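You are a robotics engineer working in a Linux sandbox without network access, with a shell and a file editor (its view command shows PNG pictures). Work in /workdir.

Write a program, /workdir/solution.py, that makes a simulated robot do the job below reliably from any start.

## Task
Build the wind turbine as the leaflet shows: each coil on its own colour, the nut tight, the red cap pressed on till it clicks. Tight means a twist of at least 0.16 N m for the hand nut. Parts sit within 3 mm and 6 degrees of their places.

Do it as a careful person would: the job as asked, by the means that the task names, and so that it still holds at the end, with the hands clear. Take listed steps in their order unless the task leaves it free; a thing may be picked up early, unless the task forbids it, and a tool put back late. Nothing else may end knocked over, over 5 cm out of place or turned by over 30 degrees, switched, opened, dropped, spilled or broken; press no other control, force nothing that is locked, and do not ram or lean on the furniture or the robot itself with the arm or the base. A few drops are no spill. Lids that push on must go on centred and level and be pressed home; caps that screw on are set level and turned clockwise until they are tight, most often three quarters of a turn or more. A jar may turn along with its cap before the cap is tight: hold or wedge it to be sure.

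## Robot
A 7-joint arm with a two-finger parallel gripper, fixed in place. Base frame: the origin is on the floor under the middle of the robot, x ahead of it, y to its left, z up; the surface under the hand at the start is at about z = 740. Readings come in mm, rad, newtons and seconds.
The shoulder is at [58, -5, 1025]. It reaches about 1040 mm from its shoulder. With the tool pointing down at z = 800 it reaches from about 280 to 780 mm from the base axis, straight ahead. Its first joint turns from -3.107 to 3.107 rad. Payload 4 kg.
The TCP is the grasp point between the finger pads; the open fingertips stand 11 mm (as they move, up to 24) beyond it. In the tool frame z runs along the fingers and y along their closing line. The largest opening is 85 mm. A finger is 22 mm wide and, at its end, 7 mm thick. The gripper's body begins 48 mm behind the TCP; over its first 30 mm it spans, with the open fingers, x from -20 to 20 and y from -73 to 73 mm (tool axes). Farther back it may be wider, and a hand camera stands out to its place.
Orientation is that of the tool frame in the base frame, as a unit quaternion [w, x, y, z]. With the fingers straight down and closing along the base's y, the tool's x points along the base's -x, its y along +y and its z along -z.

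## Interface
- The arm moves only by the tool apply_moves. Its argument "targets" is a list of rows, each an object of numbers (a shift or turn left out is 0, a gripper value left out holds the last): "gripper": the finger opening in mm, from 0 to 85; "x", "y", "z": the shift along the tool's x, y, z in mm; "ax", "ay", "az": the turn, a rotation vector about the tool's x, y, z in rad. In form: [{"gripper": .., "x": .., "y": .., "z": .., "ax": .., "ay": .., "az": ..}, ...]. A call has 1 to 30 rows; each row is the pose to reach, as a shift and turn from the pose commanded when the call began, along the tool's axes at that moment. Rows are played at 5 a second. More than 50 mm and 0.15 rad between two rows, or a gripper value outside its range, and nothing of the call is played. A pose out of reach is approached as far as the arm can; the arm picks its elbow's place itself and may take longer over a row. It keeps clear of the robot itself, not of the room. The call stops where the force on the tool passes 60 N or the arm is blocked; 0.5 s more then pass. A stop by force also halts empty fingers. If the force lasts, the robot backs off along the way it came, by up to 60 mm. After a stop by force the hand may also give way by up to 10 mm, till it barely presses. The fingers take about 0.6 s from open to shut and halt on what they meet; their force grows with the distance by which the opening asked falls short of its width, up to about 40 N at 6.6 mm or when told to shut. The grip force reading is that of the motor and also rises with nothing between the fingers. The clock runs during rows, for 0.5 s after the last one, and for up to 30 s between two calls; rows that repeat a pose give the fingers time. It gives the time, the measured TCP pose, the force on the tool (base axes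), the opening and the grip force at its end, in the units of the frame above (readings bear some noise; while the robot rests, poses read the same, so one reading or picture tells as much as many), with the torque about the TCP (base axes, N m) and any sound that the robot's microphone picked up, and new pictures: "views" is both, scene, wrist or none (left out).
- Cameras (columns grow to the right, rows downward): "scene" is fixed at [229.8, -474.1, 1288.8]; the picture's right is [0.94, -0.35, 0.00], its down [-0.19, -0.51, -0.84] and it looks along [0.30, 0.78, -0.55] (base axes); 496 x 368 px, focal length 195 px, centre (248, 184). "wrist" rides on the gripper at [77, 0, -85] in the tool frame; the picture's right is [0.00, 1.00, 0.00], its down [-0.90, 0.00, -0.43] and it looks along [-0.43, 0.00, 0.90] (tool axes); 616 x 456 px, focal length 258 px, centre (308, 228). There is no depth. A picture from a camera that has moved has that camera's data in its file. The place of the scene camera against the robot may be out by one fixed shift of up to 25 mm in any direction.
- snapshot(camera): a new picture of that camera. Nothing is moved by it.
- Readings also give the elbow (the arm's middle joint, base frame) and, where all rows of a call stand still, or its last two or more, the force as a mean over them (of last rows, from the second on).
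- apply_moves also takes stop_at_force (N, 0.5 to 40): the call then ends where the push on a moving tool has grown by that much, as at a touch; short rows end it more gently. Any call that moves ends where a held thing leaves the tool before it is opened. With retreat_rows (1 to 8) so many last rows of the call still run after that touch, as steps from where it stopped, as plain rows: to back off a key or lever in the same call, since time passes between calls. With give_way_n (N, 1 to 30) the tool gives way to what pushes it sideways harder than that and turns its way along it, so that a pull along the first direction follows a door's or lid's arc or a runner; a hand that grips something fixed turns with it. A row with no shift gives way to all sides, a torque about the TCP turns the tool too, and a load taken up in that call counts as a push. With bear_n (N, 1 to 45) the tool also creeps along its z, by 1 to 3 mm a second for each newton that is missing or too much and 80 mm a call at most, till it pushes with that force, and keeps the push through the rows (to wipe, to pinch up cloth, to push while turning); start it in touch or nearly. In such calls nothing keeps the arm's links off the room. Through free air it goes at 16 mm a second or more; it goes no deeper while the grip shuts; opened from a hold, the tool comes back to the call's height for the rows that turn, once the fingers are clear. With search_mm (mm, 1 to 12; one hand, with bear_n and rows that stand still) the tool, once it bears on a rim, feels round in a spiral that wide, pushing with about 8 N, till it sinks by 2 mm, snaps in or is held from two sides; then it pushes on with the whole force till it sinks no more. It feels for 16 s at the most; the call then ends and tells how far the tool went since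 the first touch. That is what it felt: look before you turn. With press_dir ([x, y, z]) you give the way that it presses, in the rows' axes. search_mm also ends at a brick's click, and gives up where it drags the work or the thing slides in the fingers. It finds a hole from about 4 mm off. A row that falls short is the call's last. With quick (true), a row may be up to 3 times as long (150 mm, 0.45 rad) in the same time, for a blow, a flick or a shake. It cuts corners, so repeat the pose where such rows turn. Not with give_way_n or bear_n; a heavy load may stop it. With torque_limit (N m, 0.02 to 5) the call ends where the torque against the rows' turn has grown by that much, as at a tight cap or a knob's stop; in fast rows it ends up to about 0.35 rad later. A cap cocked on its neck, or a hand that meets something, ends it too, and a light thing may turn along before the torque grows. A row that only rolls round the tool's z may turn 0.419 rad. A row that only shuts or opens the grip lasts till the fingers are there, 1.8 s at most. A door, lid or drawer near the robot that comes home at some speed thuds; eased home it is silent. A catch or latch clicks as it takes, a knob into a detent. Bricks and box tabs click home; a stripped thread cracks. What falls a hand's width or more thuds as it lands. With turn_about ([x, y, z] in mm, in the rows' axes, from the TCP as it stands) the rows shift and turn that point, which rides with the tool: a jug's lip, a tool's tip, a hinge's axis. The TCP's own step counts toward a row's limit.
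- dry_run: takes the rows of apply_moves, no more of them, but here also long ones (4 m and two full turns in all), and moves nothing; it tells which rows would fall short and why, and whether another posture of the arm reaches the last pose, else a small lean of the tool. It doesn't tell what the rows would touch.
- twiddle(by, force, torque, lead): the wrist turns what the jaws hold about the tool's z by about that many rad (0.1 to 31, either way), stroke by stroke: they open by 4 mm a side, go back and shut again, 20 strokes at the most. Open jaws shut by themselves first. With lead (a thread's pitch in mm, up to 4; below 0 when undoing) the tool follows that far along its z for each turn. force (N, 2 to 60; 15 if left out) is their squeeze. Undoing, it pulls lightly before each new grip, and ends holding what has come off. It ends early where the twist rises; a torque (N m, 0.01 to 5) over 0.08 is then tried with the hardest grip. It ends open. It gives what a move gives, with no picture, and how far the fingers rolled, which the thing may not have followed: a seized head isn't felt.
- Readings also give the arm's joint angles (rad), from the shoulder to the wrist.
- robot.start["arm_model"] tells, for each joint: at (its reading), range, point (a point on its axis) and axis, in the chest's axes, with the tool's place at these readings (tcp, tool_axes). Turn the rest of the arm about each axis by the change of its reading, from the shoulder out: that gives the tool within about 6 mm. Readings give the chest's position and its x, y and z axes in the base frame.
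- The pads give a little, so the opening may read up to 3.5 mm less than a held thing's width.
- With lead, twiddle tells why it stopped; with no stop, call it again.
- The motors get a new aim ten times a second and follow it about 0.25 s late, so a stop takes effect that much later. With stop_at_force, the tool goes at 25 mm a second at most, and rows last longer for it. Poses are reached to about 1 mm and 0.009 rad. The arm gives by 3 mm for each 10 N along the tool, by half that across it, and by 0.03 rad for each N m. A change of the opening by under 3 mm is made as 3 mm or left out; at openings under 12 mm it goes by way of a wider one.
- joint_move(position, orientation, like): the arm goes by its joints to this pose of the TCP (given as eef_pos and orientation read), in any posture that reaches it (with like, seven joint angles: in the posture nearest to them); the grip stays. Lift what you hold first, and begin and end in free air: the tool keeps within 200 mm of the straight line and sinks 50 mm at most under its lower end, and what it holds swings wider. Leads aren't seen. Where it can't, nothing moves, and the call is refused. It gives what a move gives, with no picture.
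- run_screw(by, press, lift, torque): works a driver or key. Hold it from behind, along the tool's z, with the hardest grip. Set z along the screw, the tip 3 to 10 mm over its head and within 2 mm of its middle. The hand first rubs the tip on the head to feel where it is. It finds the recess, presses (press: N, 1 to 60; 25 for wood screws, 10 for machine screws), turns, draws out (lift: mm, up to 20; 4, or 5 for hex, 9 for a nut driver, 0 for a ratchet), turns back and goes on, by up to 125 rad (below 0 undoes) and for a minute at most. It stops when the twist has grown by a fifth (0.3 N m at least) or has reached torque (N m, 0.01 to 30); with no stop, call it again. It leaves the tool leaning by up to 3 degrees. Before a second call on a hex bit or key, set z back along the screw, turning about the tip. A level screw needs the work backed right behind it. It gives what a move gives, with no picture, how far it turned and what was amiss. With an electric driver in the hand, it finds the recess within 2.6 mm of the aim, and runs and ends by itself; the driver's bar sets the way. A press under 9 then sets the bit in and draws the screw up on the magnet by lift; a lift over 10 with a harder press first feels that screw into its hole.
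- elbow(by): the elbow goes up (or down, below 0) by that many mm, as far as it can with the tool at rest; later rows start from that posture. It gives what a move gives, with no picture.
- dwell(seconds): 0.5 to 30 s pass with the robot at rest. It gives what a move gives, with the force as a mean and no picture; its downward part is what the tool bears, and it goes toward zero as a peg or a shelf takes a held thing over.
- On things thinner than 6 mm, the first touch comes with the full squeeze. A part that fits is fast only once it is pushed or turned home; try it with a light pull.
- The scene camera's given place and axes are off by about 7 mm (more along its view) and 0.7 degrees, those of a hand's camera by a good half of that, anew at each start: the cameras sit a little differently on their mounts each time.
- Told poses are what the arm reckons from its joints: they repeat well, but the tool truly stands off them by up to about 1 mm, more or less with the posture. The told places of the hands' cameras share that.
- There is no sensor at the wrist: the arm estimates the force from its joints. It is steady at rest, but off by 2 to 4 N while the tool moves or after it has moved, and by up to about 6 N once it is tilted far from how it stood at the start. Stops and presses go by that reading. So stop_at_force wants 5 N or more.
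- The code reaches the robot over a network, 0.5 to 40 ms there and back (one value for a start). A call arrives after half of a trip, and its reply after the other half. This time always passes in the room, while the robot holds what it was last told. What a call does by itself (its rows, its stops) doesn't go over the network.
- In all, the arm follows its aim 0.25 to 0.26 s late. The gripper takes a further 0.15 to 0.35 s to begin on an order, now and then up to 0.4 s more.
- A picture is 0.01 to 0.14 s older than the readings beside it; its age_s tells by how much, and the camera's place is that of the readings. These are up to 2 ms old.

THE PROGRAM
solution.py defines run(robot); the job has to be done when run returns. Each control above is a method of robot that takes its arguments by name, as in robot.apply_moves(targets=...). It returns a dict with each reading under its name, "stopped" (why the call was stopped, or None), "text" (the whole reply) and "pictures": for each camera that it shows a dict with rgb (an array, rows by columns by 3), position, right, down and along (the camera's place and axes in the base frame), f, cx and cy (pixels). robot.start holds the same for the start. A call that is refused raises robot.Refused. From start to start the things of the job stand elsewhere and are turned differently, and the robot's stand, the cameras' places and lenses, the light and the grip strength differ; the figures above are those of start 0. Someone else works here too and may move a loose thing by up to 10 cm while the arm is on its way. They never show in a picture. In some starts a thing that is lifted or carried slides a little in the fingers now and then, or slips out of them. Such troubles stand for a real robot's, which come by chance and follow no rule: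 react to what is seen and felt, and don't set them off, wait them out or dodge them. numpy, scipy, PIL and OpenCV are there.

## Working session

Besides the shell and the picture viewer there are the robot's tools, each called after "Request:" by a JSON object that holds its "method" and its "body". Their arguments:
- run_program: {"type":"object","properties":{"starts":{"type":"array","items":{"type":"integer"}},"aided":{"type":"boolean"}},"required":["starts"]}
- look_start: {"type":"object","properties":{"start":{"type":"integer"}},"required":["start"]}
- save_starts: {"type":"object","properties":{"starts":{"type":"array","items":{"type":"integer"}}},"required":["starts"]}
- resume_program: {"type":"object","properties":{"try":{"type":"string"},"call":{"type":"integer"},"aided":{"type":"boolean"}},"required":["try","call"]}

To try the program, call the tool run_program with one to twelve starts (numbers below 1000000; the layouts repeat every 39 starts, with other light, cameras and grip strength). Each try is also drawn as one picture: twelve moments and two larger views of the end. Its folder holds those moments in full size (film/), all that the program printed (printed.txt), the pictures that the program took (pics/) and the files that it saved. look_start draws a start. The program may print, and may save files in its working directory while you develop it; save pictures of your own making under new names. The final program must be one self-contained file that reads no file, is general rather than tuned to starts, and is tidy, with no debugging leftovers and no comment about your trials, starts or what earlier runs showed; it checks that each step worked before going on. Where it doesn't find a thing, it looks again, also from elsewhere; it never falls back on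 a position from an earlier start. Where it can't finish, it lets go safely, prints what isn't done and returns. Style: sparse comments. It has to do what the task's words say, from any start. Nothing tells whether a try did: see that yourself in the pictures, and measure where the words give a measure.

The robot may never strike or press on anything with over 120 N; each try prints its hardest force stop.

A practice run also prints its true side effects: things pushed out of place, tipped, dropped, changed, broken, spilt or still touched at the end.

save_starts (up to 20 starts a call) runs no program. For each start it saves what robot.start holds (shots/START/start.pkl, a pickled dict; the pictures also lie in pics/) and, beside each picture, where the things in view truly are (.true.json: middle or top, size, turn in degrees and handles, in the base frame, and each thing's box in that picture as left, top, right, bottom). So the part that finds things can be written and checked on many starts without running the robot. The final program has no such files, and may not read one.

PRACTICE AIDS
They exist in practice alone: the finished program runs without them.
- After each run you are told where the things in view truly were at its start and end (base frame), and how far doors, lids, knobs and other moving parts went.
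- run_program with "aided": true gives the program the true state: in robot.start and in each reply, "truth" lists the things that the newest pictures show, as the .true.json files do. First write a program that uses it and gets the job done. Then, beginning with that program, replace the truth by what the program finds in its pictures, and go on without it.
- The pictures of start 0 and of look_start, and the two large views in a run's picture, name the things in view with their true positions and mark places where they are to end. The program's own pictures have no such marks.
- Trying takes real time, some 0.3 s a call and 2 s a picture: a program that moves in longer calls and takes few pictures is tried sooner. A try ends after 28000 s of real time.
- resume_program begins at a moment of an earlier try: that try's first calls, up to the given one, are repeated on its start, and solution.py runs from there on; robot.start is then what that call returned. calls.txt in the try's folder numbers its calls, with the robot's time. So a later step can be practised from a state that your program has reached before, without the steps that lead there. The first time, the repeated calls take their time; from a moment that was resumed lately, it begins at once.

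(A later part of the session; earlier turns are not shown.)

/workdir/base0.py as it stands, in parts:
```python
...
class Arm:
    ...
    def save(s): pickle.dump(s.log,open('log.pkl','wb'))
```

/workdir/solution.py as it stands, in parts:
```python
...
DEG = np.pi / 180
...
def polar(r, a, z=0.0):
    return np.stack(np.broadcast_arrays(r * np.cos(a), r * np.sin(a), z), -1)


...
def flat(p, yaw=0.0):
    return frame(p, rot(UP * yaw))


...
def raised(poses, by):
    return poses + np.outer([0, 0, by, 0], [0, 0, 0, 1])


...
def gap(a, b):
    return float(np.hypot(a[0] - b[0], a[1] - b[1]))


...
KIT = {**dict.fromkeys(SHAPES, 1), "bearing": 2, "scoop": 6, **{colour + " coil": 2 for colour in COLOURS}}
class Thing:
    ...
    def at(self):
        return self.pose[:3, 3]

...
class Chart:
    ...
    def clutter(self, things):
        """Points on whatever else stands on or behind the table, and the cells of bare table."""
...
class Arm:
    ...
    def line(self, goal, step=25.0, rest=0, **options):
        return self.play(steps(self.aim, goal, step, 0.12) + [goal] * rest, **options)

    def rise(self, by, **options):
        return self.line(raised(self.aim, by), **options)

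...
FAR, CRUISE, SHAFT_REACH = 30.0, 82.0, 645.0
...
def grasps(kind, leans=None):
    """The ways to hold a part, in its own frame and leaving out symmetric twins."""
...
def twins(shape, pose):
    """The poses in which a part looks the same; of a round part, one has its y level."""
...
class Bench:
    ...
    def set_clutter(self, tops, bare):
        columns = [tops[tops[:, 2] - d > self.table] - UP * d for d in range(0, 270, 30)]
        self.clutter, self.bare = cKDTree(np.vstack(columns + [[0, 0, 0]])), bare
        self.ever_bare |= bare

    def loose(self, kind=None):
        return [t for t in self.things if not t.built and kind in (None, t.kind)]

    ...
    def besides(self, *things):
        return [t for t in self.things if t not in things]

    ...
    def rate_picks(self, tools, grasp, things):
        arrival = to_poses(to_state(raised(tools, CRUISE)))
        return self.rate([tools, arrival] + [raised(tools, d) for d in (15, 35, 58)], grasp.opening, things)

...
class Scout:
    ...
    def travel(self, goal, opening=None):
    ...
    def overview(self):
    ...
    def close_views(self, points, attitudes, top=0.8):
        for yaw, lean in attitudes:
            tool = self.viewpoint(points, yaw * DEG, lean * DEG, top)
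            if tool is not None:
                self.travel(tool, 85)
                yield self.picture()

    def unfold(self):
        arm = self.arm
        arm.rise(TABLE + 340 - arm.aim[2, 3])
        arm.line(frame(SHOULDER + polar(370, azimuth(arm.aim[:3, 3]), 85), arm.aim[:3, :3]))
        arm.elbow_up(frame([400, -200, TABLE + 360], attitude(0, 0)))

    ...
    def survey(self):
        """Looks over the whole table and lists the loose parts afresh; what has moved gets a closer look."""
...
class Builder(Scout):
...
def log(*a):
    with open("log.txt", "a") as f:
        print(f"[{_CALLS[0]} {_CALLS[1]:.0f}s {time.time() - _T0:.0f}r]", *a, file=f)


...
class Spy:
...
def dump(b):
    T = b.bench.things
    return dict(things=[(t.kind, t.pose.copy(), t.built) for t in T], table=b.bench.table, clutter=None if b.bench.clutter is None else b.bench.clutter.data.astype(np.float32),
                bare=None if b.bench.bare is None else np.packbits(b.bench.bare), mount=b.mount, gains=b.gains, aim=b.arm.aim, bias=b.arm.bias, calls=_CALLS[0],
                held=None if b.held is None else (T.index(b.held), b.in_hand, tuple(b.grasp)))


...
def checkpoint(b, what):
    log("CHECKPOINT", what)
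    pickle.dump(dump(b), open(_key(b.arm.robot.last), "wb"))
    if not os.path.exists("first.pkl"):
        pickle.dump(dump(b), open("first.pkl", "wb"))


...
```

```bash
cd /workdir && cat src/g_build.py src/z_debug.py; cat lib.py t17.py t6.py; ls shots | wc -l; ls runs | tr '\n' ' '
```

```text
# ---------------------------------------------------------------- building

PITCH, SWING = 1.25, 155 * DEG
SNUG, TIGHT = 0.25, 0.3  # N m
# How far over its seat a part may come to rest before it is screwed or pressed home.
STANDOFF = {"nut": 13.0, "cap": 5.0}
# Tries at a seat: a small turn, and whether to feel round for the hole.
TRIES = ((0, False), (0, True), (0, True), (2, True), (-2, True))


class Builder(Scout):
    def __init__(self, robot):
        super().__init__(robot)
        self.grasp, self.faults = None, []
        # Pictures that make no sense can upset the fitting, too.
        self.mishaps = (Trouble, robot.Refused, ValueError, IndexError)

    def holding(self):
        return -3.5 < self.arm.opening - self.grasp.width < 2.5

    def pick(self, plan):
        arm, (part, grasp, tool, _) = self.arm, plan
        self.target, part.pose = part, tool @ inv(grasp.hold)
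        self.travel(raised(tool, CRUISE), grasp.opening)
        views = [self.look()]
        self.sight(part, views, 6)
        arm.line(raised(part.pose @ grasp.hold, 30), rest=1, step=15)
        self.sight(part, views + [self.look()], 1)
        tool = part.pose @ grasp.hold
        if not arm.line(tool, 4, stop_at_force=8):
            if arm.pose[2, 3] > tool[2, 3] + 2.5:
                arm.rise(CRUISE)
                raise Trouble(f"the fingers met something beside the {part.kind}")
            arm.rise(2.5)
            grasp = grasp._replace(hold=inv(part.pose) @ arm.aim)
        self.grasp = grasp
        arm.grip(grasp.width - 8)
        log("   grip", arm.opening, arm.reply["grip_force"], arm.force)  #dbg
        if not self.holding():
            arm.grip(grasp.opening)
            arm.rise(CRUISE)
            raise Trouble(f"the {part.kind} is not between the fingers")
        self.held, self.in_hand = part, inv(grasp.hold)
        view = self.picture()
        fit = refine([view], part.shape, part.pose, self.bench.besides(part), (1, 1, 0.5, 0, 0, 0.05))
        log("   taken", pose_error(inv(view.tool) @ fit.pose, self.in_hand), round(fit.quality, 2), fit.count)  #dbg
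        if fit.quality > 0.45:
            self.in_hand = inv(view.tool) @ fit.pose
        if not arm.rise(CRUISE, step=18):
            raise Trouble(f"the {part.kind} did not come up")

    def check_hold(self, view):
        """Makes sure that the part is still held, and measures it anew if it has slid."""
        part = self.held
        if not self.holding():
            raise Trouble(f"the {part.kind} slipped out")
        axes = rot(UP * heading(view.tool)[0])

        def measure(span, turn, freedom):
            guess = search([view], part.shape, part.pose, (), span, turn, axes=axes[:, [2, 0, 1]])
            return better(*(refine([view], part.shape, pose, (), freedom, axes=axes) for pose in (part.pose, guess)))

        # One view can hardly tell a tilt or a shift from a slide, and it is the slide that weight favours.
        fit = measure((12, 0), 0, (0, 0.3, 1.5, 0, 0, 0))
        if part.shape.radius > 20:
            fit = better(fit, measure((12, 4), 12 * DEG, (1.5, 0.5, 1.5, 0.01, 0.04, 0.02)))
        change = inv(part.pose) @ fit.pose
        moved = max(np.linalg.norm(change[:3, 3]), 30 * np.linalg.norm(rotvec(change[:3, :3])))
        log("   hold", pose_error(inv(view.tool) @ fit.pose, self.in_hand), round(fit.quality, 2), fit.count, self.arm.opening, "SLID" * int(moved > 1 and fit.quality > 0.5))  #dbg
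        if moved > 1 and fit.quality > 0.5:
            part.pose, self.in_hand = fit.pose, inv(view.tool) @ fit.pose

    def goal(self, seat):
        return seat.pose @ inv(self.in_hand)

    def standoff(self, seat):
        """How far the held part's foot is over its seat."""
        pose = self.arm.pose @ self.in_hand
        return pose[2, 3] - seat.pose[2, 3] + 25 * max(tilt_of(inv(seat.pose) @ pose) - DEG, 0)

    def line_up(self, seat):
        """Measures the part in the hand, and the stack below it."""
        self.check_hold(self.watch_stack() if seat.parent else self.look())
        if seat.parent and tilt_of(self.grasp.hold @ self.in_hand) > 6 * DEG:
            raise Trouble(f"the {seat.kind} has tilted in the fingers")

    def insert(self, seat):
        """Lowers the held part into a seat, trying again where it meets a rim."""
        arm, entry, limit = self.arm, self.bench.entry_height(seat), STANDOFF.get(seat.kind, 4.0)
        height = entry - 6
        for turn, feel in TRIES:
            self.line_up(seat)
            checkpoint(self, "over the seat of " + seat.kind)  #dbg
            goal = seat.pose @ flat([0, 0, 0], turn * DEG) @ inv(self.in_hand)
            goal = shifted(goal, INJECT(seat, turn, feel))  #dbg
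            arm.line(raised(goal, height))
            arm.line(raised(goal, -0.5), 2.5 if height < 50 else 4, stop_at_force=8)
            if feel and self.standoff(seat) > limit:
                arm.bear(8, search_mm=3.5)
                arm.line(raised(arm.aim, -self.standoff(seat) - 0.5), 3, stop_at_force=8)
            log("   down", round(self.standoff(seat), 2), arm.force, pose_error(arm.pose, goal))  #dbg
            self.check_hold(self.picture())
            if self.standoff(seat) < limit:
                return
            height = min(self.standoff(seat) + 6, entry - 6)
            arm.rise(height + 6 - self.standoff(seat), step=5)
        raise Trouble(f"the {seat.kind} did not go down")

    def place(self, seat):
        arm, part, entry = self.arm, self.held, self.bench.entry_height(seat)
        self.travel(raised(self.goal(seat), entry))
        try:
            self.insert(seat)
        except Trouble:
            arm.rise(max(entry - self.standoff(seat), 0), step=5, stop_at_force=25)
            raise
        if seat.parent and part.kind == "nut":
            self.screw(self.standoff(seat))
        if seat.parent and part.kind == "cap":
            self.press()
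        arm.grip(self.grasp.width + 8)
        part.pose, self.held = seat.pose, None
        arm.line(backed(arm.aim) if seat.on_shaft else raised(arm.aim, 50), 15)
        views = [self.look()]
        if not (self.seated(seat, views, part)
                or seat.parent and self.track(views, 8) and self.seated(seat, views, part)):
            self.bench.things.remove(part)
            raise Trouble(f"the {part.kind} is not in its place")
        if seat.parent:
            self.bench.add_to_stack(part)
        # A part that is laid on its side may roll.
        self.stale |= part.slant > 0.3

    def screw(self, left):
        """Runs the nut down in long strokes, then tightens it."""
        arm, width = self.arm, self.grasp.width
        for _ in range(14):
            by = to_state(arm.aim)[3] + SWING
            angle, done = arm.roll(by, width - 8, PITCH * by / (2 * np.pi), torque_limit=SNUG)
            left -= PITCH * angle / (2 * np.pi)
            log("   left", left)  #dbg
            if left < (-1.0 if done else 2.5):
                break
            if not done:
                left -= PITCH * arm.roll(-0.6, width - 8)[0] / (2 * np.pi)
            arm.roll(to_state(arm.aim)[3] - SWING, width + 9)
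        checkpoint(self, "run down")  #dbg
        for _ in range(8):
            arm.settle(arm.robot.twiddle(by=4, lead=PITCH, torque=TIGHT, force=20))
            log(arm.reply["text"].split("chest axes")[1][55:].replace("\n", " | "), arm.reply["wrist_torque"])  #dbg
            if "rose to the torque" in (arm.reply["stopped"] or ""):
                return
        self.faults.append("the nut may not be tight")

    def press(self):
        """Presses the cap home, with the fingertips on its top if the grip alone does not do it."""
        arm = self.arm
        if "snap" not in arm.heard:
            arm.bear(18)
        if "snap" not in arm.heard:
            arm.grip(self.grasp.width + 8)
            arm.rise(32, step=10)
            arm.grip(0)
            arm.line(raised(arm.aim, -22), 2.5, stop_at_force=8)
            arm.bear(45)
            if "snap" not in arm.heard:
                arm.rise(-54 * GIVE, step=2)
                arm.rise(54 * GIVE)
            arm.rise(8)
        if "snap" not in arm.heard:
            self.faults.append("the cap was not heard to click")

    def pull_base(self, tool, shift):
        """Draws the base nearer by its shaft, since the nut and the cap need the hand upright over it."""
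        arm, bench = self.arm, self.bench
        log("PULL", shift)  #dbg
        before = bench.things[0].at
        self.travel(backed(tool), 30)
        if not self.track([self.look()], 3) or self.stale:
            raise Trouble("something has been moved")
        tool = shifted(tool, bench.things[0].at - before)
        if arm.line(tool, 5, stop_at_force=8):
            arm.grip(0)
            arm.line(shifted(tool, shift + UP), 4, stop_at_force=30)
            log("   pulled", arm.opening, arm.force, arm.reply["wrist_torque"])  #dbg
            bench.move_stack(frame((arm.pose - tool)[:3, 3] * [1, 1, 0]))
            arm.rise(-1)
            arm.grip(30)
        arm.line(backed(arm.aim), 15)
        if not self.track([self.picture()], 6):
            raise Trouble("the base is not where it was drawn to")

    def advance(self, seats):
        plan, self.arm.heard = self.bench.next_plan(seats), ""
        if isinstance(plan, Pull):
            return self.pull_base(*plan)
        if plan.seat.parent and plan.part.kind.endswith("disc"):
            # The disc will hide the stack.
            self.travel(raised(plan.seat.pose @ plan.grasp.hold, self.bench.entry_height(plan.seat)), 85)
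            self.watch_stack()
        self.pick(plan)
        self.place(plan.seat)

    def free_hand(self):
        """Sets a part that is still held down on the table."""
        if self.held and self.holding():
            seats, tools, costs = self.bench.rate_places(
                self.bench.free_seats(self.held), inv(self.in_hand), self.grasp, self.held)
            costs += 0.1 * rows_between(to_state(self.arm.aim), to_state(tools))
            if not np.isfinite(costs.min()):
                raise Trouble(f"there is no room to set the {self.held.kind} down")
            self.place(seats[costs.argmin()])
        elif self.held:
            self.bench.things.remove(self.held)
            self.held = None

    def take_stock(self):
        """Surveys the table; parts that are not on it may be in their seats, or have fallen."""
        bench, near = self.bench, (self.target.at if self.target else SHOULDER)
        chart = self.survey()
        for seat in bench.open_seats():
            if bench.missing(bench.things)[seat.kind] and self.seated(seat, chart.best_views(seat.pose[:3, 3])):
                bench.add_to_stack(Thing(seat.kind, seat.pose))
        self.hunt(chart, near)
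        bench.set_clutter(*chart.clutter(bench.things))
        self.stale = False

    def build(self):
        """Works through the leaflet; gives up after several rounds in a row that add no part."""
        bench, setbacks, best, reason = self.bench, 0, 0, None
        if resumed(self):  #dbg
            bench, self.unfold = self.bench, lambda: None  #dbg
        self.unfold()
        while setbacks < 14:
            try:
                self.free_hand()
                if self.stale:
                    self.take_stock()
                seats = bench.open_seats()
                if not seats:
                    return
                checkpoint(self, "before " + seats[0].kind)  #dbg
                if seats[0].kind == STOP_AT: return  #dbg
                self.advance(seats)
            except self.mishaps as trouble:
                log("TROUBLE", trouble, "" if isinstance(trouble, Trouble) else "Error " + __import__("traceback").format_exc())  #dbg
                self.stale, reason = True, trouble
                self.back_off()
            setbacks, best = (0, len(bench.stack())) if len(bench.stack()) > best else (setbacks + 1, best)
        self.faults.append(f"stopped, since {reason}" if reason else "stopped without headway")

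    def finish(self):
        """Lets go, and takes the hand clear of everything."""
        arm = self.arm
        with suppress(*self.mishaps):
            self.free_hand()
        try:
            if self.held:
                self.held.pose = arm.pose @ self.in_hand
                arm.rise(self.bench.table - self.held.bottom, step=4, stop_at_force=8)
                arm.grip(self.grasp.width + 8)
                self.held = None
                arm.line(backed(arm.aim), 15)
            self.travel(frame([380, 0, self.bench.table + 330], attitude(0, 0)))
        except self.mishaps as trouble:
            self.faults.append(f"the hand is not parked, since {trouble}")


def run(robot):
    builder = Builder(robot)
    builder.build()
    builder.finish()
    left = [f"{n} x {kind}" for kind, n in builder.bench.missing(builder.bench.stack()).items() if n]
    if left:
        builder.faults.append("not built in: " + ", ".join(left))
    print("Not done: " + "; ".join(builder.faults) if builder.faults else "The turbine is built.")


# ---- development tail
import glob, os, pickle, time
from PIL import Image
np.set_printoptions(suppress=True, precision=2, linewidth=220)
_T0 = time.time()
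_CALLS = [0, 0.0]
STOP_AT = None
INJECT = lambda seat, turn, feel: np.zeros(3)


def log(*a):
    with open("log.txt", "a") as f:
        print(f"[{_CALLS[0]} {_CALLS[1]:.0f}s {time.time() - _T0:.0f}r]", *a, file=f)


def pose_error(a, b):
    return np.r_[a[:3, 3] - b[:3, 3], rotvec(a[:3, :3] @ b[:3, :3].T) / DEG].round(2).tolist()


class Spy:
    def __init__(self, robot):
        self._r, self.start, self.last = robot, robot.start, robot.start

    def __getattr__(self, name):
        f = getattr(self._r, name)
        if not callable(f) or isinstance(f, type):
            return f

        def call(**k):
            _CALLS[0] += 1
            r = self.last = f(**k)
            _CALLS[1] = r.get("clock", _CALLS[1])
            with open("replies.txt", "a") as o:
                print(_CALLS[0], name, {a: (len(b) if a == "targets" else b) for a, b in k.items()}, r["text"].replace("\n", " | "), file=o)
            return r
        return call


def dump(b):
    T = b.bench.things
    return dict(things=[(t.kind, t.pose.copy(), t.built) for t in T], table=b.bench.table, clutter=None if b.bench.clutter is None else b.bench.clutter.data.astype(np.float32),
                bare=None if b.bench.bare is None else np.packbits(b.bench.bare), mount=b.mount, gains=b.gains, aim=b.arm.aim, bias=b.arm.bias, calls=_CALLS[0],
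                held=None if b.held is None else (T.index(b.held), b.in_hand, tuple(b.grasp)))


def restore(b, d):
    b.bench = Bench(d["table"])
    for k, p, built in d["things"]:
        t = Thing(k, p); t.built = built; b.bench.things.append(t)
    b.bench.clutter = cKDTree(d["clutter"]); b.bench.bare = np.unpackbits(d["bare"]).reshape(CELLS) > 0
    b.bench.ever_bare = b.bench.bare.copy(); b.target = None
    b.mount, b.gains, b.calibrated, b.stale = d["mount"], d["gains"], True, False
    b.arm.aim, b.arm.bias = d["aim"], d["bias"]
    if d["held"]:
        b.held, b.in_hand, b.grasp = b.bench.things[d["held"][0]], d["held"][1], Grasp(*d["held"][2])


def _key(r):
    return "/workdir/states/%.1f_%.0f_%.0f_%.0f.pkl" % (r["clock"], *r["eef_pos"])


def checkpoint(b, what):
    log("CHECKPOINT", what)
    pickle.dump(dump(b), open(_key(b.arm.robot.last), "wb"))
    if not os.path.exists("first.pkl"):
        pickle.dump(dump(b), open("first.pkl", "wb"))


def keep(b, view, picture):
    d = dict(picture={k: v for k, v in picture.items() if k != "rgb"}, opening=view.opening, mount=b.mount, gains=b.gains,
             things=[(t.kind, t.pose.copy(), t.built) for t in b.bench.things], truth=b.arm.reply.get("truth"),
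             held=None if b.held is None else (b.bench.things.index(b.held), b.in_hand),
             png=cv2.imencode(".png", picture["rgb"])[1])
    pickle.dump(d, open("view%04d.pkl" % _CALLS[0], "wb"))


def resumed(b):
    r = b.arm.robot.start
    if r["clock"] < 1:
        return False
    files = glob.glob("/workdir/states/*.pkl")
    f = min(files, key=lambda f: np.abs(np.array(list(map(float, os.path.basename(f)[:-4].split("_")))) - [r["clock"], *r["eef_pos"]]).sum())
    d = pickle.load(open(f, "rb"))
    restore(b, d); _CALLS[0] = d["calls"]
    log("resumed from", f, r["clock"], r["eef_pos"])
    return True


_run = run


def run(robot):
    try:
        _run(Spy(robot))
    except BaseException:
        import traceback
        log(traceback.format_exc())
        raise
    finally:
        import resource
        log("rss MB", resource.getrusage(resource.RUSAGE_SELF).ru_maxrss // 1024, "cpu", round(time.process_time()))
import pickle,sys,time,os,glob
exec(''.join(open(f'/workdir/src/{n}.py').read()+'\n' for n in ('a_geom','b_parts','c_vision','c2_survey','c3_stray','d_arm','e_plan','f_scout','g_build','z_debug')))
def log(*a): print(*a)
class Dummy: pass
def load_state(f):
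    b=Builder.__new__(Builder); b.arm=Dummy(); b.held=None; restore(b,pickle.load(open(f,'rb'))); return b
def load_view(run,n):
    d=pickle.load(open(f'/workdir/runs/{run}/view{n:04d}.pkl','rb'))
    p=dict(d['picture'],rgb=cv2.imdecode(d['png'],1)); v=View(p,d['opening'],d['mount'],d['gains']); v.raw=p['rgb']
    T=[]
    for k,P,bu in d['things']:
        t=Thing(k,P); t.built=bu; T.append(t)
    return v,T,d
def overlay(v,things,others=None,box=None,k=2):
    im=cv2.resize(v.raw,None,fx=k,fy=k,interpolation=cv2.INTER_CUBIC)
    for t in things:
        pts,_,_,_=v.edges(t.shape,t.pose,[o for o in (others or things) if o is not t])
        for u in (v.project(carry(t.pose,pts))+.5)*k-.5: cv2.circle(im,tuple((u*16).astype(int).tolist()),12,(0,255,0),-1,cv2.LINE_AA,4)
    if box: im=im[box[1]*k:box[3]*k,box[0]*k:box[2]*k]
    return im
def show(ims,cols=2,name='v/a.png'):
    h=max(i.shape[0] for i in ims); w=max(i.shape[1] for i in ims)
    ims=[np.pad(i,((0,h-i.shape[0]),(0,w-i.shape[1]),(0,0))) for i in ims]
    while len(ims)%cols: ims.append(ims[0]*0)
    Image.fromarray(np.vstack([np.hstack(ims[i:i+cols]) for i in range(0,len(ims),cols)])).save('/workdir/'+name)
def state_at(run,call):
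    import re
    line=[l for l in open(f'/workdir/runs/{run}/replies.txt') if l.startswith(f'{call} ')][0]
    c=float(re.search(r'clock: ([\d.]+)',line)[1]); p=eval(re.search(r'eef_pos: (\[.*?\])',line)[1])
    return load_state('/workdir/states/%.1f_%.0f_%.0f_%.0f.pkl'%(c,*p))
from lib import *
import re
def first_survey(run):
    log_=open(f'runs/{run}/log.txt').read()
    m=re.search(r'\[(\d+) .*SURVEY missing',log_); end=int(m[1])
    ns=sorted(int(f[-8:-4]) for f in glob.glob(f'runs/{run}/view*.pkl'))
    nxt=[n for n in ns if n>end][0]; _,T,d=load_view(run,nxt); V=[]
    for n in [n for n in ns if n<=end]:
        v,_,dd=load_view(run,n)
        if abs(v.tool[2,3]-1040)<5 and abs(heading(v.tool)[0])<0.05 and abs(heading(v.tool)[1]+25*DEG)<0.02:
            v.tint(d['gains']/dd['gains']); v.remount(d['mount']); V.append(v)
    return V[-8:] if len(V)<12 else V[8:],T
if __name__=='__main__':
  for r in sorted(glob.glob('runs/018*')+glob.glob('runs/02[134]*')):
    run=r[5:]; V,T=first_survey(run); P=[t for t in T if t.kind=='pegged disc']
    if not P: continue
    p=P[0]; ch=Chart(V,p.at[2]); views=ch.best_views(p.at); out=[]
    for a in (0,60):
        g=search(views,p.shape,p.pose@flat([0,0,0],a*DEG),(),0,4*DEG,0.7)
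        f=refine(views,p.shape,g,(),reaches=(2,1.5))
        sc=agreement(views,p.shape,f.pose,(),np.zeros((1,3)))[0][0]
        res=[f.quality,sc]
        for radii in ((22,),(76,)):
            pegs=np.array([polar(r_,b+60*DEG,z) for r_ in radii for b in THIRDS for z in (8,11,14)])
            pegs=(pegs[:,None]+polar(1.5,THIRDS)).reshape(-1,3); body=p.shape.solids[:2]; vals=[]
            for v in views:
                pts=carry(f.pose,pegs); hid=ray_hits_cylinders(carry(inv(f.pose),v.eye),pegs,body+[0,0,2,0,2],False)
                vals+=list(np.log1p(sample(np.hypot(*np.gradient(v.channels[0])),v.project(pts[v.shows(pts,4)&~hid]))))
            res.append(np.mean(vals))
        holes=carry(f.pose,polar(76,THIRDS,5))
        res.append(np.mean(np.concatenate([sample(v.channels[0],v.project(holes[v.shows(holes,4)])) for v in views])))
        out.append(res)
    print(run,round(yaw_of(p.pose)/DEG),np.array(out[0]),np.array(out[1]),flush=True)
from lib import *
sets=pickle.load(open('v/sets.pkl','rb'))
def load_set(run,S,nxt):
    _,T,d=load_view(run,nxt); V=[]
    for n in S:
        v,_,dd=load_view(run,n); v.tint(d['gains']/dd['gains']); v.remount(d['mount']); V.append(v)
    return V,T
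if __name__=='__main__':
  for run,S,nxt in sets[int(sys.argv[1])::2]:
    if len(S)<8: continue
    V,T=load_set(run,S,nxt); stack=[t for t in T if t.built]; t0=time.process_time()
    ch=Chart(V,stack[0].at[2],stack[1:]); F=ch.find(Bench.missing(stack),stack)
    low={}
    for t in F: low[t.kind.split()[-1]]=min(low.get(t.kind.split()[-1],9),round(float(t.merit),2))
    new=[(t.kind,t.at.round().tolist()) for t in F if not any(u.kind==t.kind and gap(u.at,t.at)<4 for u in T)]
    print(run,S[0],{k:n for k,n in Bench.missing(stack+F).items() if n},low,new,round(time.process_time()-t0),flush=True)
20
002_start3 003_start0 004_start0 005_start0 006_start0 007_start0 008_start1 008_start13 008_start2 008_start4 008_start6 008_start8 009_start3 010_start3 011_start3 012_start3 013_start3 014_start3 015_start3 016_start0 016_start10 016_start11 016_start5 016_start7 016_start9 017_start12 017_start14 017_start5 017_start6 017_start8 017_start9 018_start1 018_start13 018_start15 018_start16 018_start17 018_start2 018_start4 019_start0 019_start10 019_start18 019_start19 019_start3 019_start7 020_start0 020_start10 020_start18 020_start2 020_start3 020_start7 021_start0 021_start10 021_start14 021_start3 021_start5 021_start6 021_start8 021_start9 022_start5 023_start11 023_start12 023_start18 023_start19 023_start43 023_start5 023_start7 023_start9 024_start20 024_start21 024_start22 024_start23 024_start24 024_start25 024_start26 024_start27 025_start24 026_start24 027_start39 027_start40 027_start41 027_start42 027_start45 027_start47 027_start49 027_start61 
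```

Request:
{"method": "save_starts", "body": {"starts": [78,79,80,81,82,83,84,85,86,87,88,89,90,91,92,93,94,95,96,97]}}

```text
shots/78: start.pkl, pics/000_scene.true.json, pics/000_wrist.true.json
shots/79: start.pkl, pics/000_scene.true.json, pics/000_wrist.true.json
shots/80: start.pkl, pics/000_scene.true.json, pics/000_wrist.true.json
shots/81: start.pkl, pics/000_scene.true.json, pics/000_wrist.true.json
shots/82: start.pkl, pics/000_scene.true.json, pics/000_wrist.true.json
shots/83: start.pkl, pics/000_scene.true.json, pics/000_wrist.true.json
shots/84: start.pkl, pics/000_scene.true.json, pics/000_wrist.true.json
shots/85: start.pkl, pics/000_scene.true.json, pics/000_wrist.true.json
shots/86: start.pkl, pics/000_scene.true.json, pics/000_wrist.true.json
shots/87: start.pkl, pics/000_scene.true.json, pics/000_wrist.true.json
shots/88: start.pkl, pics/000_scene.true.json, pics/000_wrist.true.json
shots/89: start.pkl, pics/000_scene.true.json, pics/000_wrist.true.json
shots/90: start.pkl, pics/000_scene.true.json, pics/000_wrist.true.json
shots/91: start.pkl, pics/000_scene.true.json, pics/000_wrist.true.json
shots/92: start.pkl, pics/000_scene.true.json, pics/000_wrist.true.json
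shots/93: start.pkl, pics/000_scene.true.json, pics/000_wrist.true.json
shots/94: start.pkl, pics/000_scene.true.json, pics/000_wrist.true.json
shots/95: start.pkl, pics/000_scene.true.json, pics/000_wrist.true.json
shots/96: start.pkl, pics/000_scene.true.json, pics/000_wrist.true.json
shots/97: start.pkl, pics/000_scene.true.json, pics/000_wrist.true.json
```

Request:
{"method": "save_starts", "body": {"starts": [117,118,119,120,121,122,123,124,125,126,127,128,129,130,131,132,133,134,135,136]}}

```text
shots/117: start.pkl, pics/000_scene.true.json, pics/000_wrist.true.json
shots/118: start.pkl, pics/000_scene.true.json, pics/000_wrist.true.json
shots/119: start.pkl, pics/000_scene.true.json, pics/000_wrist.true.json
shots/120: start.pkl, pics/000_scene.true.json, pics/000_wrist.true.json
shots/121: start.pkl, pics/000_scene.true.json, pics/000_wrist.true.json
shots/122: start.pkl, pics/000_scene.true.json, pics/000_wrist.true.json
shots/123: start.pkl, pics/000_scene.true.json, pics/000_wrist.true.json
shots/124: start.pkl, pics/000_scene.true.json, pics/000_wrist.true.json
shots/125: start.pkl, pics/000_scene.true.json, pics/000_wrist.true.json
shots/126: start.pkl, pics/000_scene.true.json, pics/000_wrist.true.json
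shots/127: start.pkl, pics/000_scene.true.json, pics/000_wrist.true.json
shots/128: start.pkl, pics/000_scene.true.json, pics/000_wrist.true.json
shots/129: start.pkl, pics/000_scene.true.json, pics/000_wrist.true.json
shots/130: start.pkl, pics/000_scene.true.json, pics/000_wrist.true.json
shots/131: start.pkl, pics/000_scene.true.json, pics/000_wrist.true.json
shots/132: start.pkl, pics/000_scene.true.json, pics/000_wrist.true.json
shots/133: start.pkl, pics/000_scene.true.json, pics/000_wrist.true.json
shots/134: start.pkl, pics/000_scene.true.json, pics/000_wrist.true.json
shots/135: start.pkl, pics/000_scene.true.json, pics/000_wrist.true.json
shots/136: start.pkl, pics/000_scene.true.json, pics/000_wrist.true.json
```

Request:
{"method": "save_starts", "body": {"starts": [156,157,158,159,160,161,162,163,164,165,166,167,168,169,170,171,172,173,174,175]}}

```text
shots/156: start.pkl, pics/000_scene.true.json, pics/000_wrist.true.json
shots/157: start.pkl, pics/000_scene.true.json, pics/000_wrist.true.json
shots/158: start.pkl, pics/000_scene.true.json, pics/000_wrist.true.json
shots/159: start.pkl, pics/000_scene.true.json, pics/000_wrist.true.json
shots/160: start.pkl, pics/000_scene.true.json, pics/000_wrist.true.json
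shots/161: start.pkl, pics/000_scene.true.json, pics/000_wrist.true.json
shots/162: start.pkl, pics/000_scene.true.json, pics/000_wrist.true.json
shots/163: start.pkl, pics/000_scene.true.json, pics/000_wrist.true.json
shots/164: start.pkl, pics/000_scene.true.json, pics/000_wrist.true.json
shots/165: start.pkl, pics/000_scene.true.json, pics/000_wrist.true.json
shots/166: start.pkl, pics/000_scene.true.json, pics/000_wrist.true.json
shots/167: start.pkl, pics/000_scene.true.json, pics/000_wrist.true.json
shots/168: start.pkl, pics/000_scene.true.json, pics/000_wrist.true.json
shots/169: start.pkl, pics/000_scene.true.json, pics/000_wrist.true.json
shots/170: start.pkl, pics/000_scene.true.json, pics/000_wrist.true.json
shots/171: start.pkl, pics/000_scene.true.json, pics/000_wrist.true.json
shots/172: start.pkl, pics/000_scene.true.json, pics/000_wrist.true.json
shots/173: start.pkl, pics/000_scene.true.json, pics/000_wrist.true.json
shots/174: start.pkl, pics/000_scene.true.json, pics/000_wrist.true.json
shots/175: start.pkl, pics/000_scene.true.json, pics/000_wrist.true.json
```

Request:
{"method": "save_starts", "body": {"starts": [98,99,100,101,102,103,104,105,137,138,139,140,141,142,143,144,176,177,178,179]}}

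```text
shots/98: start.pkl, pics/000_scene.true.json, pics/000_wrist.true.json
shots/99: start.pkl, pics/000_scene.true.json, pics/000_wrist.true.json
shots/100: start.pkl, pics/000_scene.true.json, pics/000_wrist.true.json
shots/101: start.pkl, pics/000_scene.true.json, pics/000_wrist.true.json
shots/102: start.pkl, pics/000_scene.true.json, pics/000_wrist.true.json
shots/103: start.pkl, pics/000_scene.true.json, pics/000_wrist.true.json
shots/104: start.pkl, pics/000_scene.true.json, pics/000_wrist.true.json
shots/105: start.pkl, pics/000_scene.true.json, pics/000_wrist.true.json
shots/137: start.pkl, pics/000_scene.true.json, pics/000_wrist.true.json
shots/138: start.pkl, pics/000_scene.true.json, pics/000_wrist.true.json
shots/139: start.pkl, pics/000_scene.true.json, pics/000_wrist.true.json
shots/140: start.pkl, pics/000_scene.true.json, pics/000_wrist.true.json
shots/141: start.pkl, pics/000_scene.true.json, pics/000_wrist.true.json
shots/142: start.pkl, pics/000_scene.true.json, pics/000_wrist.true.json
shots/143: start.pkl, pics/000_scene.true.json, pics/000_wrist.true.json
shots/144: start.pkl, pics/000_scene.true.json, pics/000_wrist.true.json
shots/176: start.pkl, pics/000_scene.true.json, pics/000_wrist.true.json
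shots/177: start.pkl, pics/000_scene.true.json, pics/000_wrist.true.json
shots/178: start.pkl, pics/000_scene.true.json, pics/000_wrist.true.json
shots/179: start.pkl, pics/000_scene.true.json, pics/000_wrist.true.json
```

```bash
cd /workdir && cat > t20.py <<'E'
import glob,cv2,numpy as np,sys
from PIL import Image
S=sorted(int(p.split('/')[1]) for p in glob.glob('shots/*'))
S=[s for s in S if s>=int(sys.argv[1]) and s<int(sys.argv[2])]
ims=[]
for s in S:
    im=np.array(Image.open(f'shots/{s}/pics/000_scene.png').convert('RGB'))
    im=cv2.resize(im[40:330,60:460],(200,145),interpolation=cv2.INTER_AREA)
    cv2.putText(im,str(s),(3,14),0,0.5,(0,255,0),2); ims.append(im)
while len(ims)%8: ims.append(ims[0]*0)
Image.fromarray(np.vstack([np.hstack(ims[i:i+8]) for i in range(0,len(ims),8)])).save('v/a.png')
E
python3 t20.py 78 200
```

```text
(no output)
```

View /workdir/v/a.png

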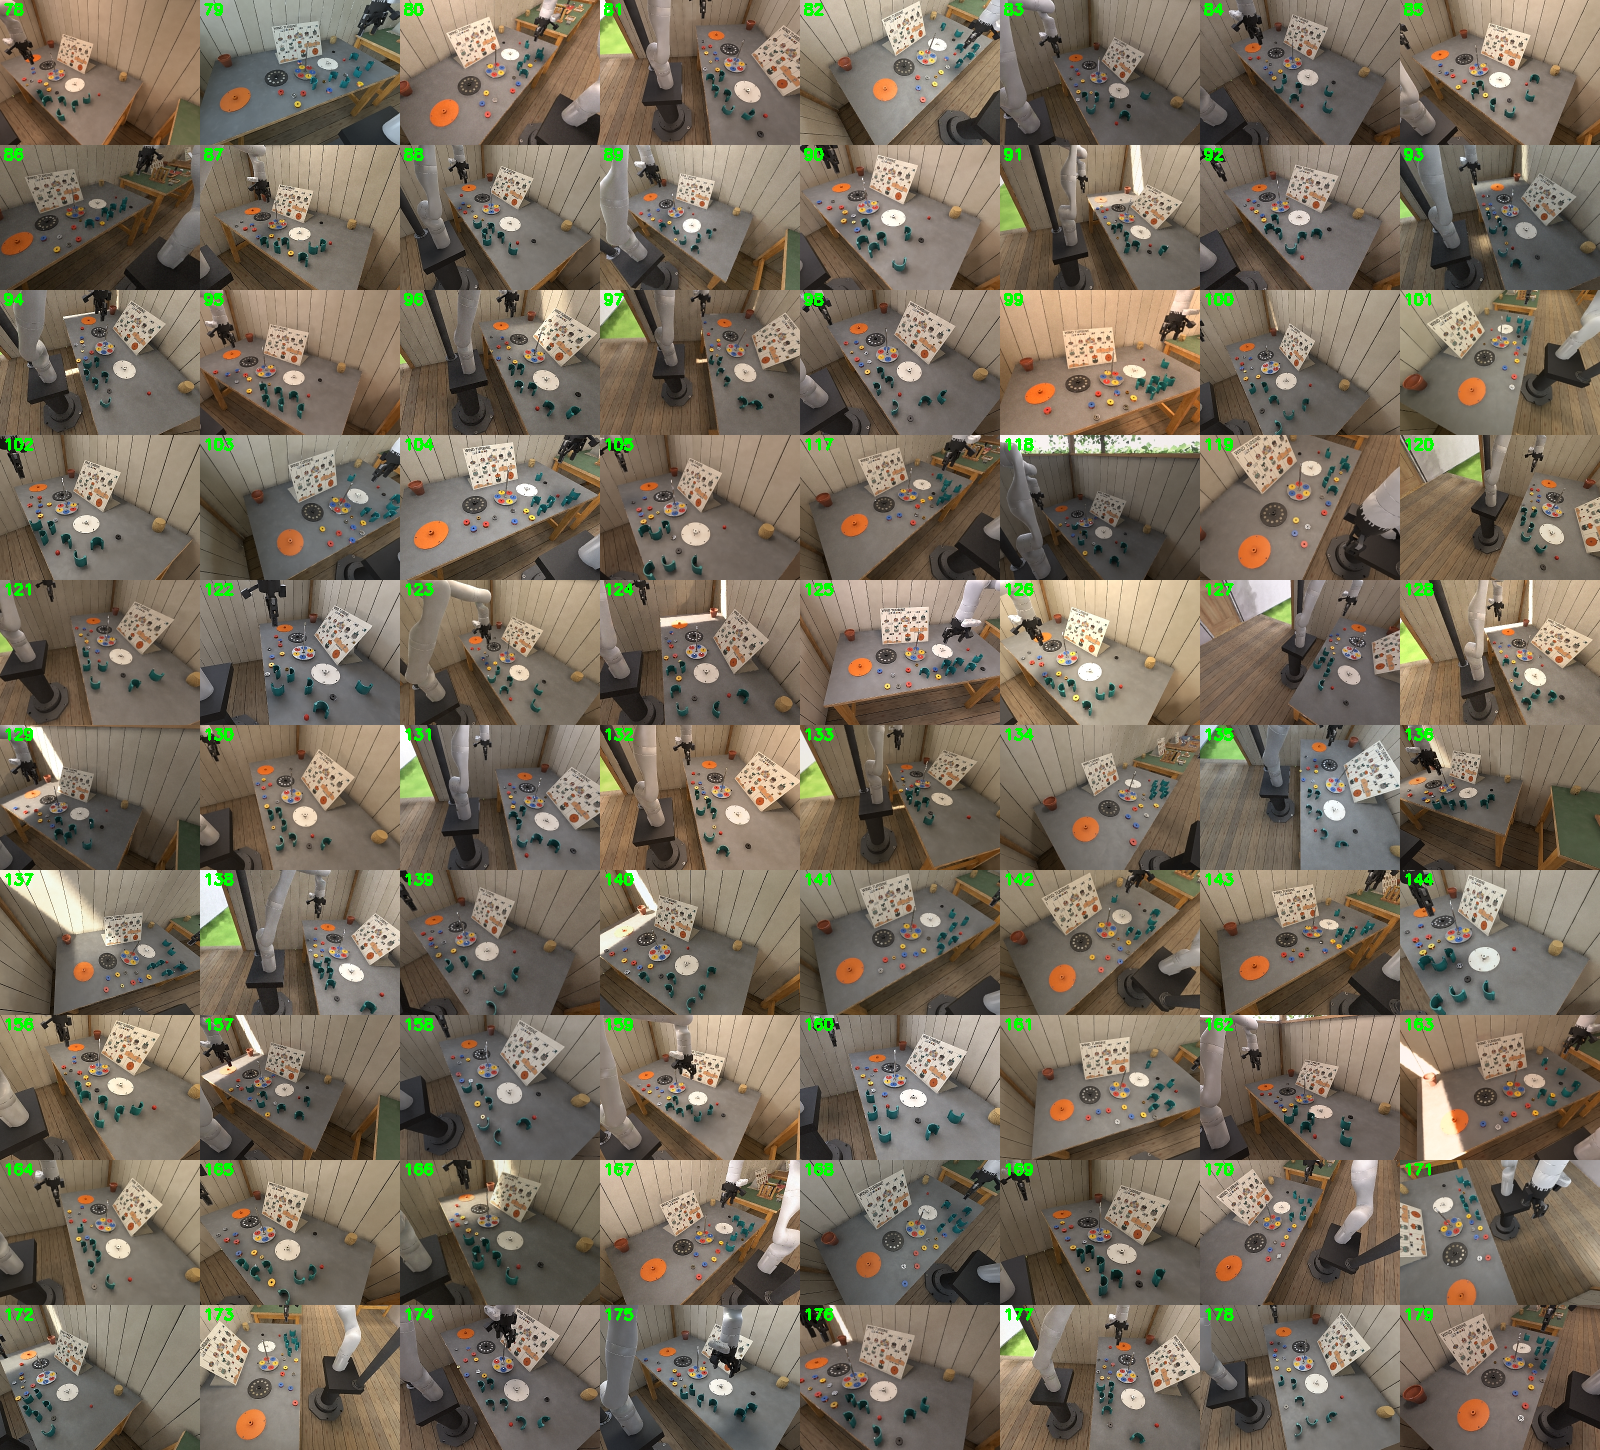

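```bash
cd /workdir && cat > t21.py <<'E'
import glob,cv2,numpy as np,sys
from PIL import Image
ims=[]
for s in sys.argv[1:]:
    im=np.array(Image.open(f'shots/{s}/pics/000_scene.png').convert('RGB'))
    im=np.ascontiguousarray(im[30:300,40:440])
    cv2.putText(im,str(s),(3,14),0,0.5,(0,255,0),2); ims.append(im)
while len(ims)%4: ims.append(ims[0]*0)
Image.fromarray(np.vstack([np.hstack(ims[i:i+4]) for i in range(0,len(ims),4)])).save('v/a.png')
E
python3 t21.py 91 94 97 124 128 129 133 136 140 157 163 166 172 176 118 137
```

```text
(no output)
```

View /workdir/v/a.png

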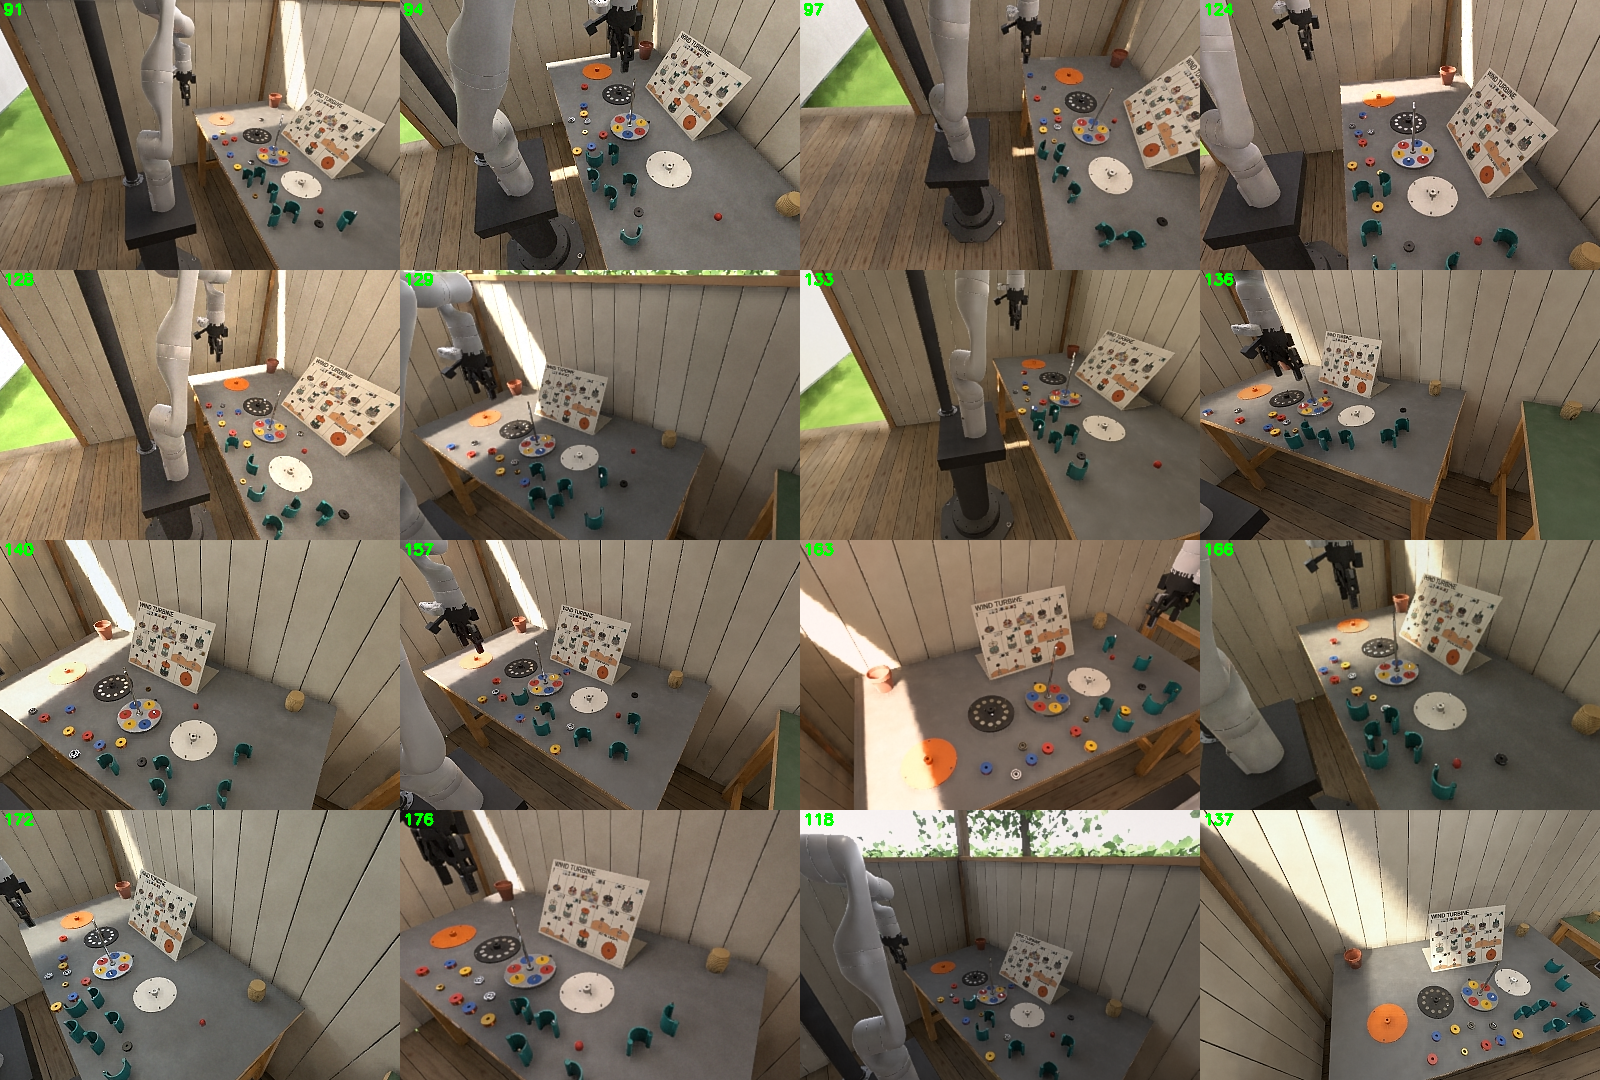

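```bash
cd /workdir && cat build.sh && python3 - <<'E'
import pickle,json
d=json.load(open('shots/140/pics/000_scene.true.json'))
print(type(d)); 
for t in (d if isinstance(d,list) else d['things'])[:40]: print({k:v for k,v in t.items() if k not in('box',)})
E
```

```text
#!/bin/bash
cd /workdir
F="src/a_geom.py src/b_parts.py src/c_vision.py src/c2_survey.py src/c3_stray.py src/d_arm.py src/e_plan.py src/f_scout.py src/g_build.py"
python3 - "$1" $F <<'P'
import sys
s="\n\n\n".join(open(f).read().strip("\n") for f in sys.argv[2:])+"\n"
if sys.argv[1]=="final": s="".join(l for l in s.splitlines(True) if not l.rstrip().endswith("#dbg"))
else: s+=open("src/z_debug.py").read()
open("solution.py","w").write(s)
compile(s,"solution.py","exec")
print(len(s.splitlines()),"lines")
P
<class 'dict'>
{'name': 'turbine base', 'centre': [587.0, 26.0, 864.0], 'size': [170.0, 184.0, 247.0], 'yaw': -88.0, 'tilt': 0, 'foot_top_z': [740.0, 987.0]}
{'name': 'red coil', 'centre': [411.0, 122.0, 748.0], 'size': [36.0, 36.0, 16.0], 'yaw': -136.0, 'tilt': 0, 'foot_top_z': [740.0, 756.0]}
{'name': 'yellow coil', 'centre': [453.0, -4.0, 748.0], 'size': [36.0, 36.0, 16.0], 'yaw': -180.0, 'tilt': 0, 'foot_top_z': [740.0, 756.0]}
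{'name': 'blue coil', 'centre': [408.0, 53.0, 748.0], 'size': [36.0, 36.0, 16.0], 'yaw': 16.0, 'tilt': 0, 'foot_top_z': [740.0, 756.0]}
{'name': 'red coil', 'centre': [379.0, 337.0, 748.0], 'size': [36.0, 36.0, 16.0], 'yaw': -21.0, 'tilt': 0, 'foot_top_z': [740.0, 756.0]}
{'name': 'yellow coil', 'centre': [389.0, 198.0, 748.0], 'size': [36.0, 36.0, 16.0], 'yaw': -65.0, 'tilt': 0, 'foot_top_z': [740.0, 756.0]}
{'name': 'blue coil', 'centre': [459.0, 291.0, 748.0], 'size': [36.0, 36.0, 16.0], 'yaw': 109.0, 'tilt': 0, 'foot_top_z': [740.0, 756.0]}
{'name': 'ball bearing', 'centre': [375.0, 412.0, 746.0], 'size': [30.0, 30.0, 12.0], 'yaw': 165.0, 'tilt': 0, 'foot_top_z': [740.0, 752.0]}
{'name': 'magnet disc', 'centre': [642.0, 247.0, 753.0], 'size': [169.0, 169.0, 26.0], 'yaw': -77.0, 'tilt': 0, 'foot_top_z': [740.0, 766.0]}
{'name': 'wind scoop', 'centre': [375.0, -44.0, 775.0], 'size': [67.0, 36.0, 70.0], 'yaw': -84.0, 'tilt': 0, 'foot_top_z': [740.0, 810.0]}
{'name': 'wind scoop', 'centre': [394.0, -235.0, 775.0], 'size': [67.0, 36.0, 70.0], 'yaw': -111.0, 'tilt': 0, 'foot_top_z': [740.0, 810.0]}
{'name': 'wind scoop', 'centre': [480.0, -394.0, 775.0], 'size': [67.0, 36.0, 70.0], 'yaw': 12.0, 'tilt': 0, 'foot_top_z': [740.0, 810.0]}
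{'name': 'wind scoop', 'centre': [624.0, -384.0, 775.0], 'size': [67.0, 36.0, 70.0], 'yaw': -32.0, 'tilt': 0, 'foot_top_z': [740.0, 810.0]}
{'name': 'wind scoop', 'centre': [459.0, -197.0, 775.0], 'size': [67.0, 36.0, 70.0], 'yaw': -93.0, 'tilt': 0, 'foot_top_z': [740.0, 810.0]}
{'name': 'wind scoop', 'centre': [390.0, -375.0, 775.0], 'size': [67.0, 36.0, 70.0], 'yaw': 6.0, 'tilt': 0, 'foot_top_z': [740.0, 810.0]}
{'name': 'pegged disc', 'centre': [602.0, -210.0, 751.0], 'size': [169.0, 169.0, 23.0], 'yaw': 13.0, 'tilt': 0, 'foot_top_z': [740.0, 763.0]}
```

```bash
cd /workdir && ./build.sh && cat >> solution.py <<'E'


def run(robot):
    b = Builder(Spy(robot))
    b.unfold()
    seen = {}
    old = b.picture
    def picture():
        v = old()
        tr = b.arm.reply.get("truth")
        for t in (tr if isinstance(tr, list) else sum(tr.values(), [])):
            seen[(t["name"], *t["centre"])] = t
        return v
    b.picture = picture
    for _ in range(3):
        try:
            b.survey(); break
        except Trouble as e:
            log("TROUBLE", e)
    checkpoint(b, "surveyed")
    pickle.dump(seen, open("truth.pkl", "wb"))
    names = {"ball bearing": "bearing", "wind scoop": "scoop"}
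    log(list(seen))
    for t in list(seen.values()):
        kind = next((k for k in KIT if k in t["name"]), None)
        if kind is None or kind in ("base", "scoop") or t["centre"][1] < 240: continue
        part = next((p for p in b.bench.loose(kind) if gap(p.at, t["centre"]) < 8), None)
        if part is None:
            log("MISSED", kind, t["centre"])
            part = Thing(kind, flat([*t["centre"][:2], b.bench.table], t["yaw"] * DEG)); b.bench.things.append(part)
    b.bench.set_clutter(np.array([p for p in b.bench.clutter.data if p[0] > 760] + [[0, 0, 0]]), b.bench.bare)
    for part in b.bench.loose():
        if part.at[1] < 330 and part.shape.radius < 80 or part.at[1] < 240: continue
        best = None
        for g in grasps(part.kind):
            tools = twins(part.shape, part.pose) @ g.hold
            c = g.cost + b.bench.rate_picks(tools, g, b.bench.besides(part))
            if np.isfinite(c.min()) and (best is None or c.min() < best[0]): best = (c.min(), tools[c.argmin()], g)
        try:
            if best:
                b.travel(raised(best[1], CRUISE), best[2].opening); b.picture(); log("PICKVIEW", part.kind, part.at)
                b.arm.line(raised(best[1], 30), rest=1, step=15); b.picture(); log("PICKVIEW", part.kind, part.at)
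                b.arm.rise(CRUISE - 30)
            else: log("NO PICK", part.kind)
            if part.at[1] > 400:
                points = part.middle + polar(min(part.shape.radius, 25), np.arange(6) * 60 * DEG)
                for v in b.close_views(points, ((135, 15), (70, 5), (0, -25), (-70, 5), (-135, 15)), 0.3): log("CLOSEVIEW", part.kind, part.at)
        except Trouble as e:
            log("TROUBLE", e)
    log("overview 2"); b.overview()
    print("pictures taken")
E
```

```text
2024 lines
```

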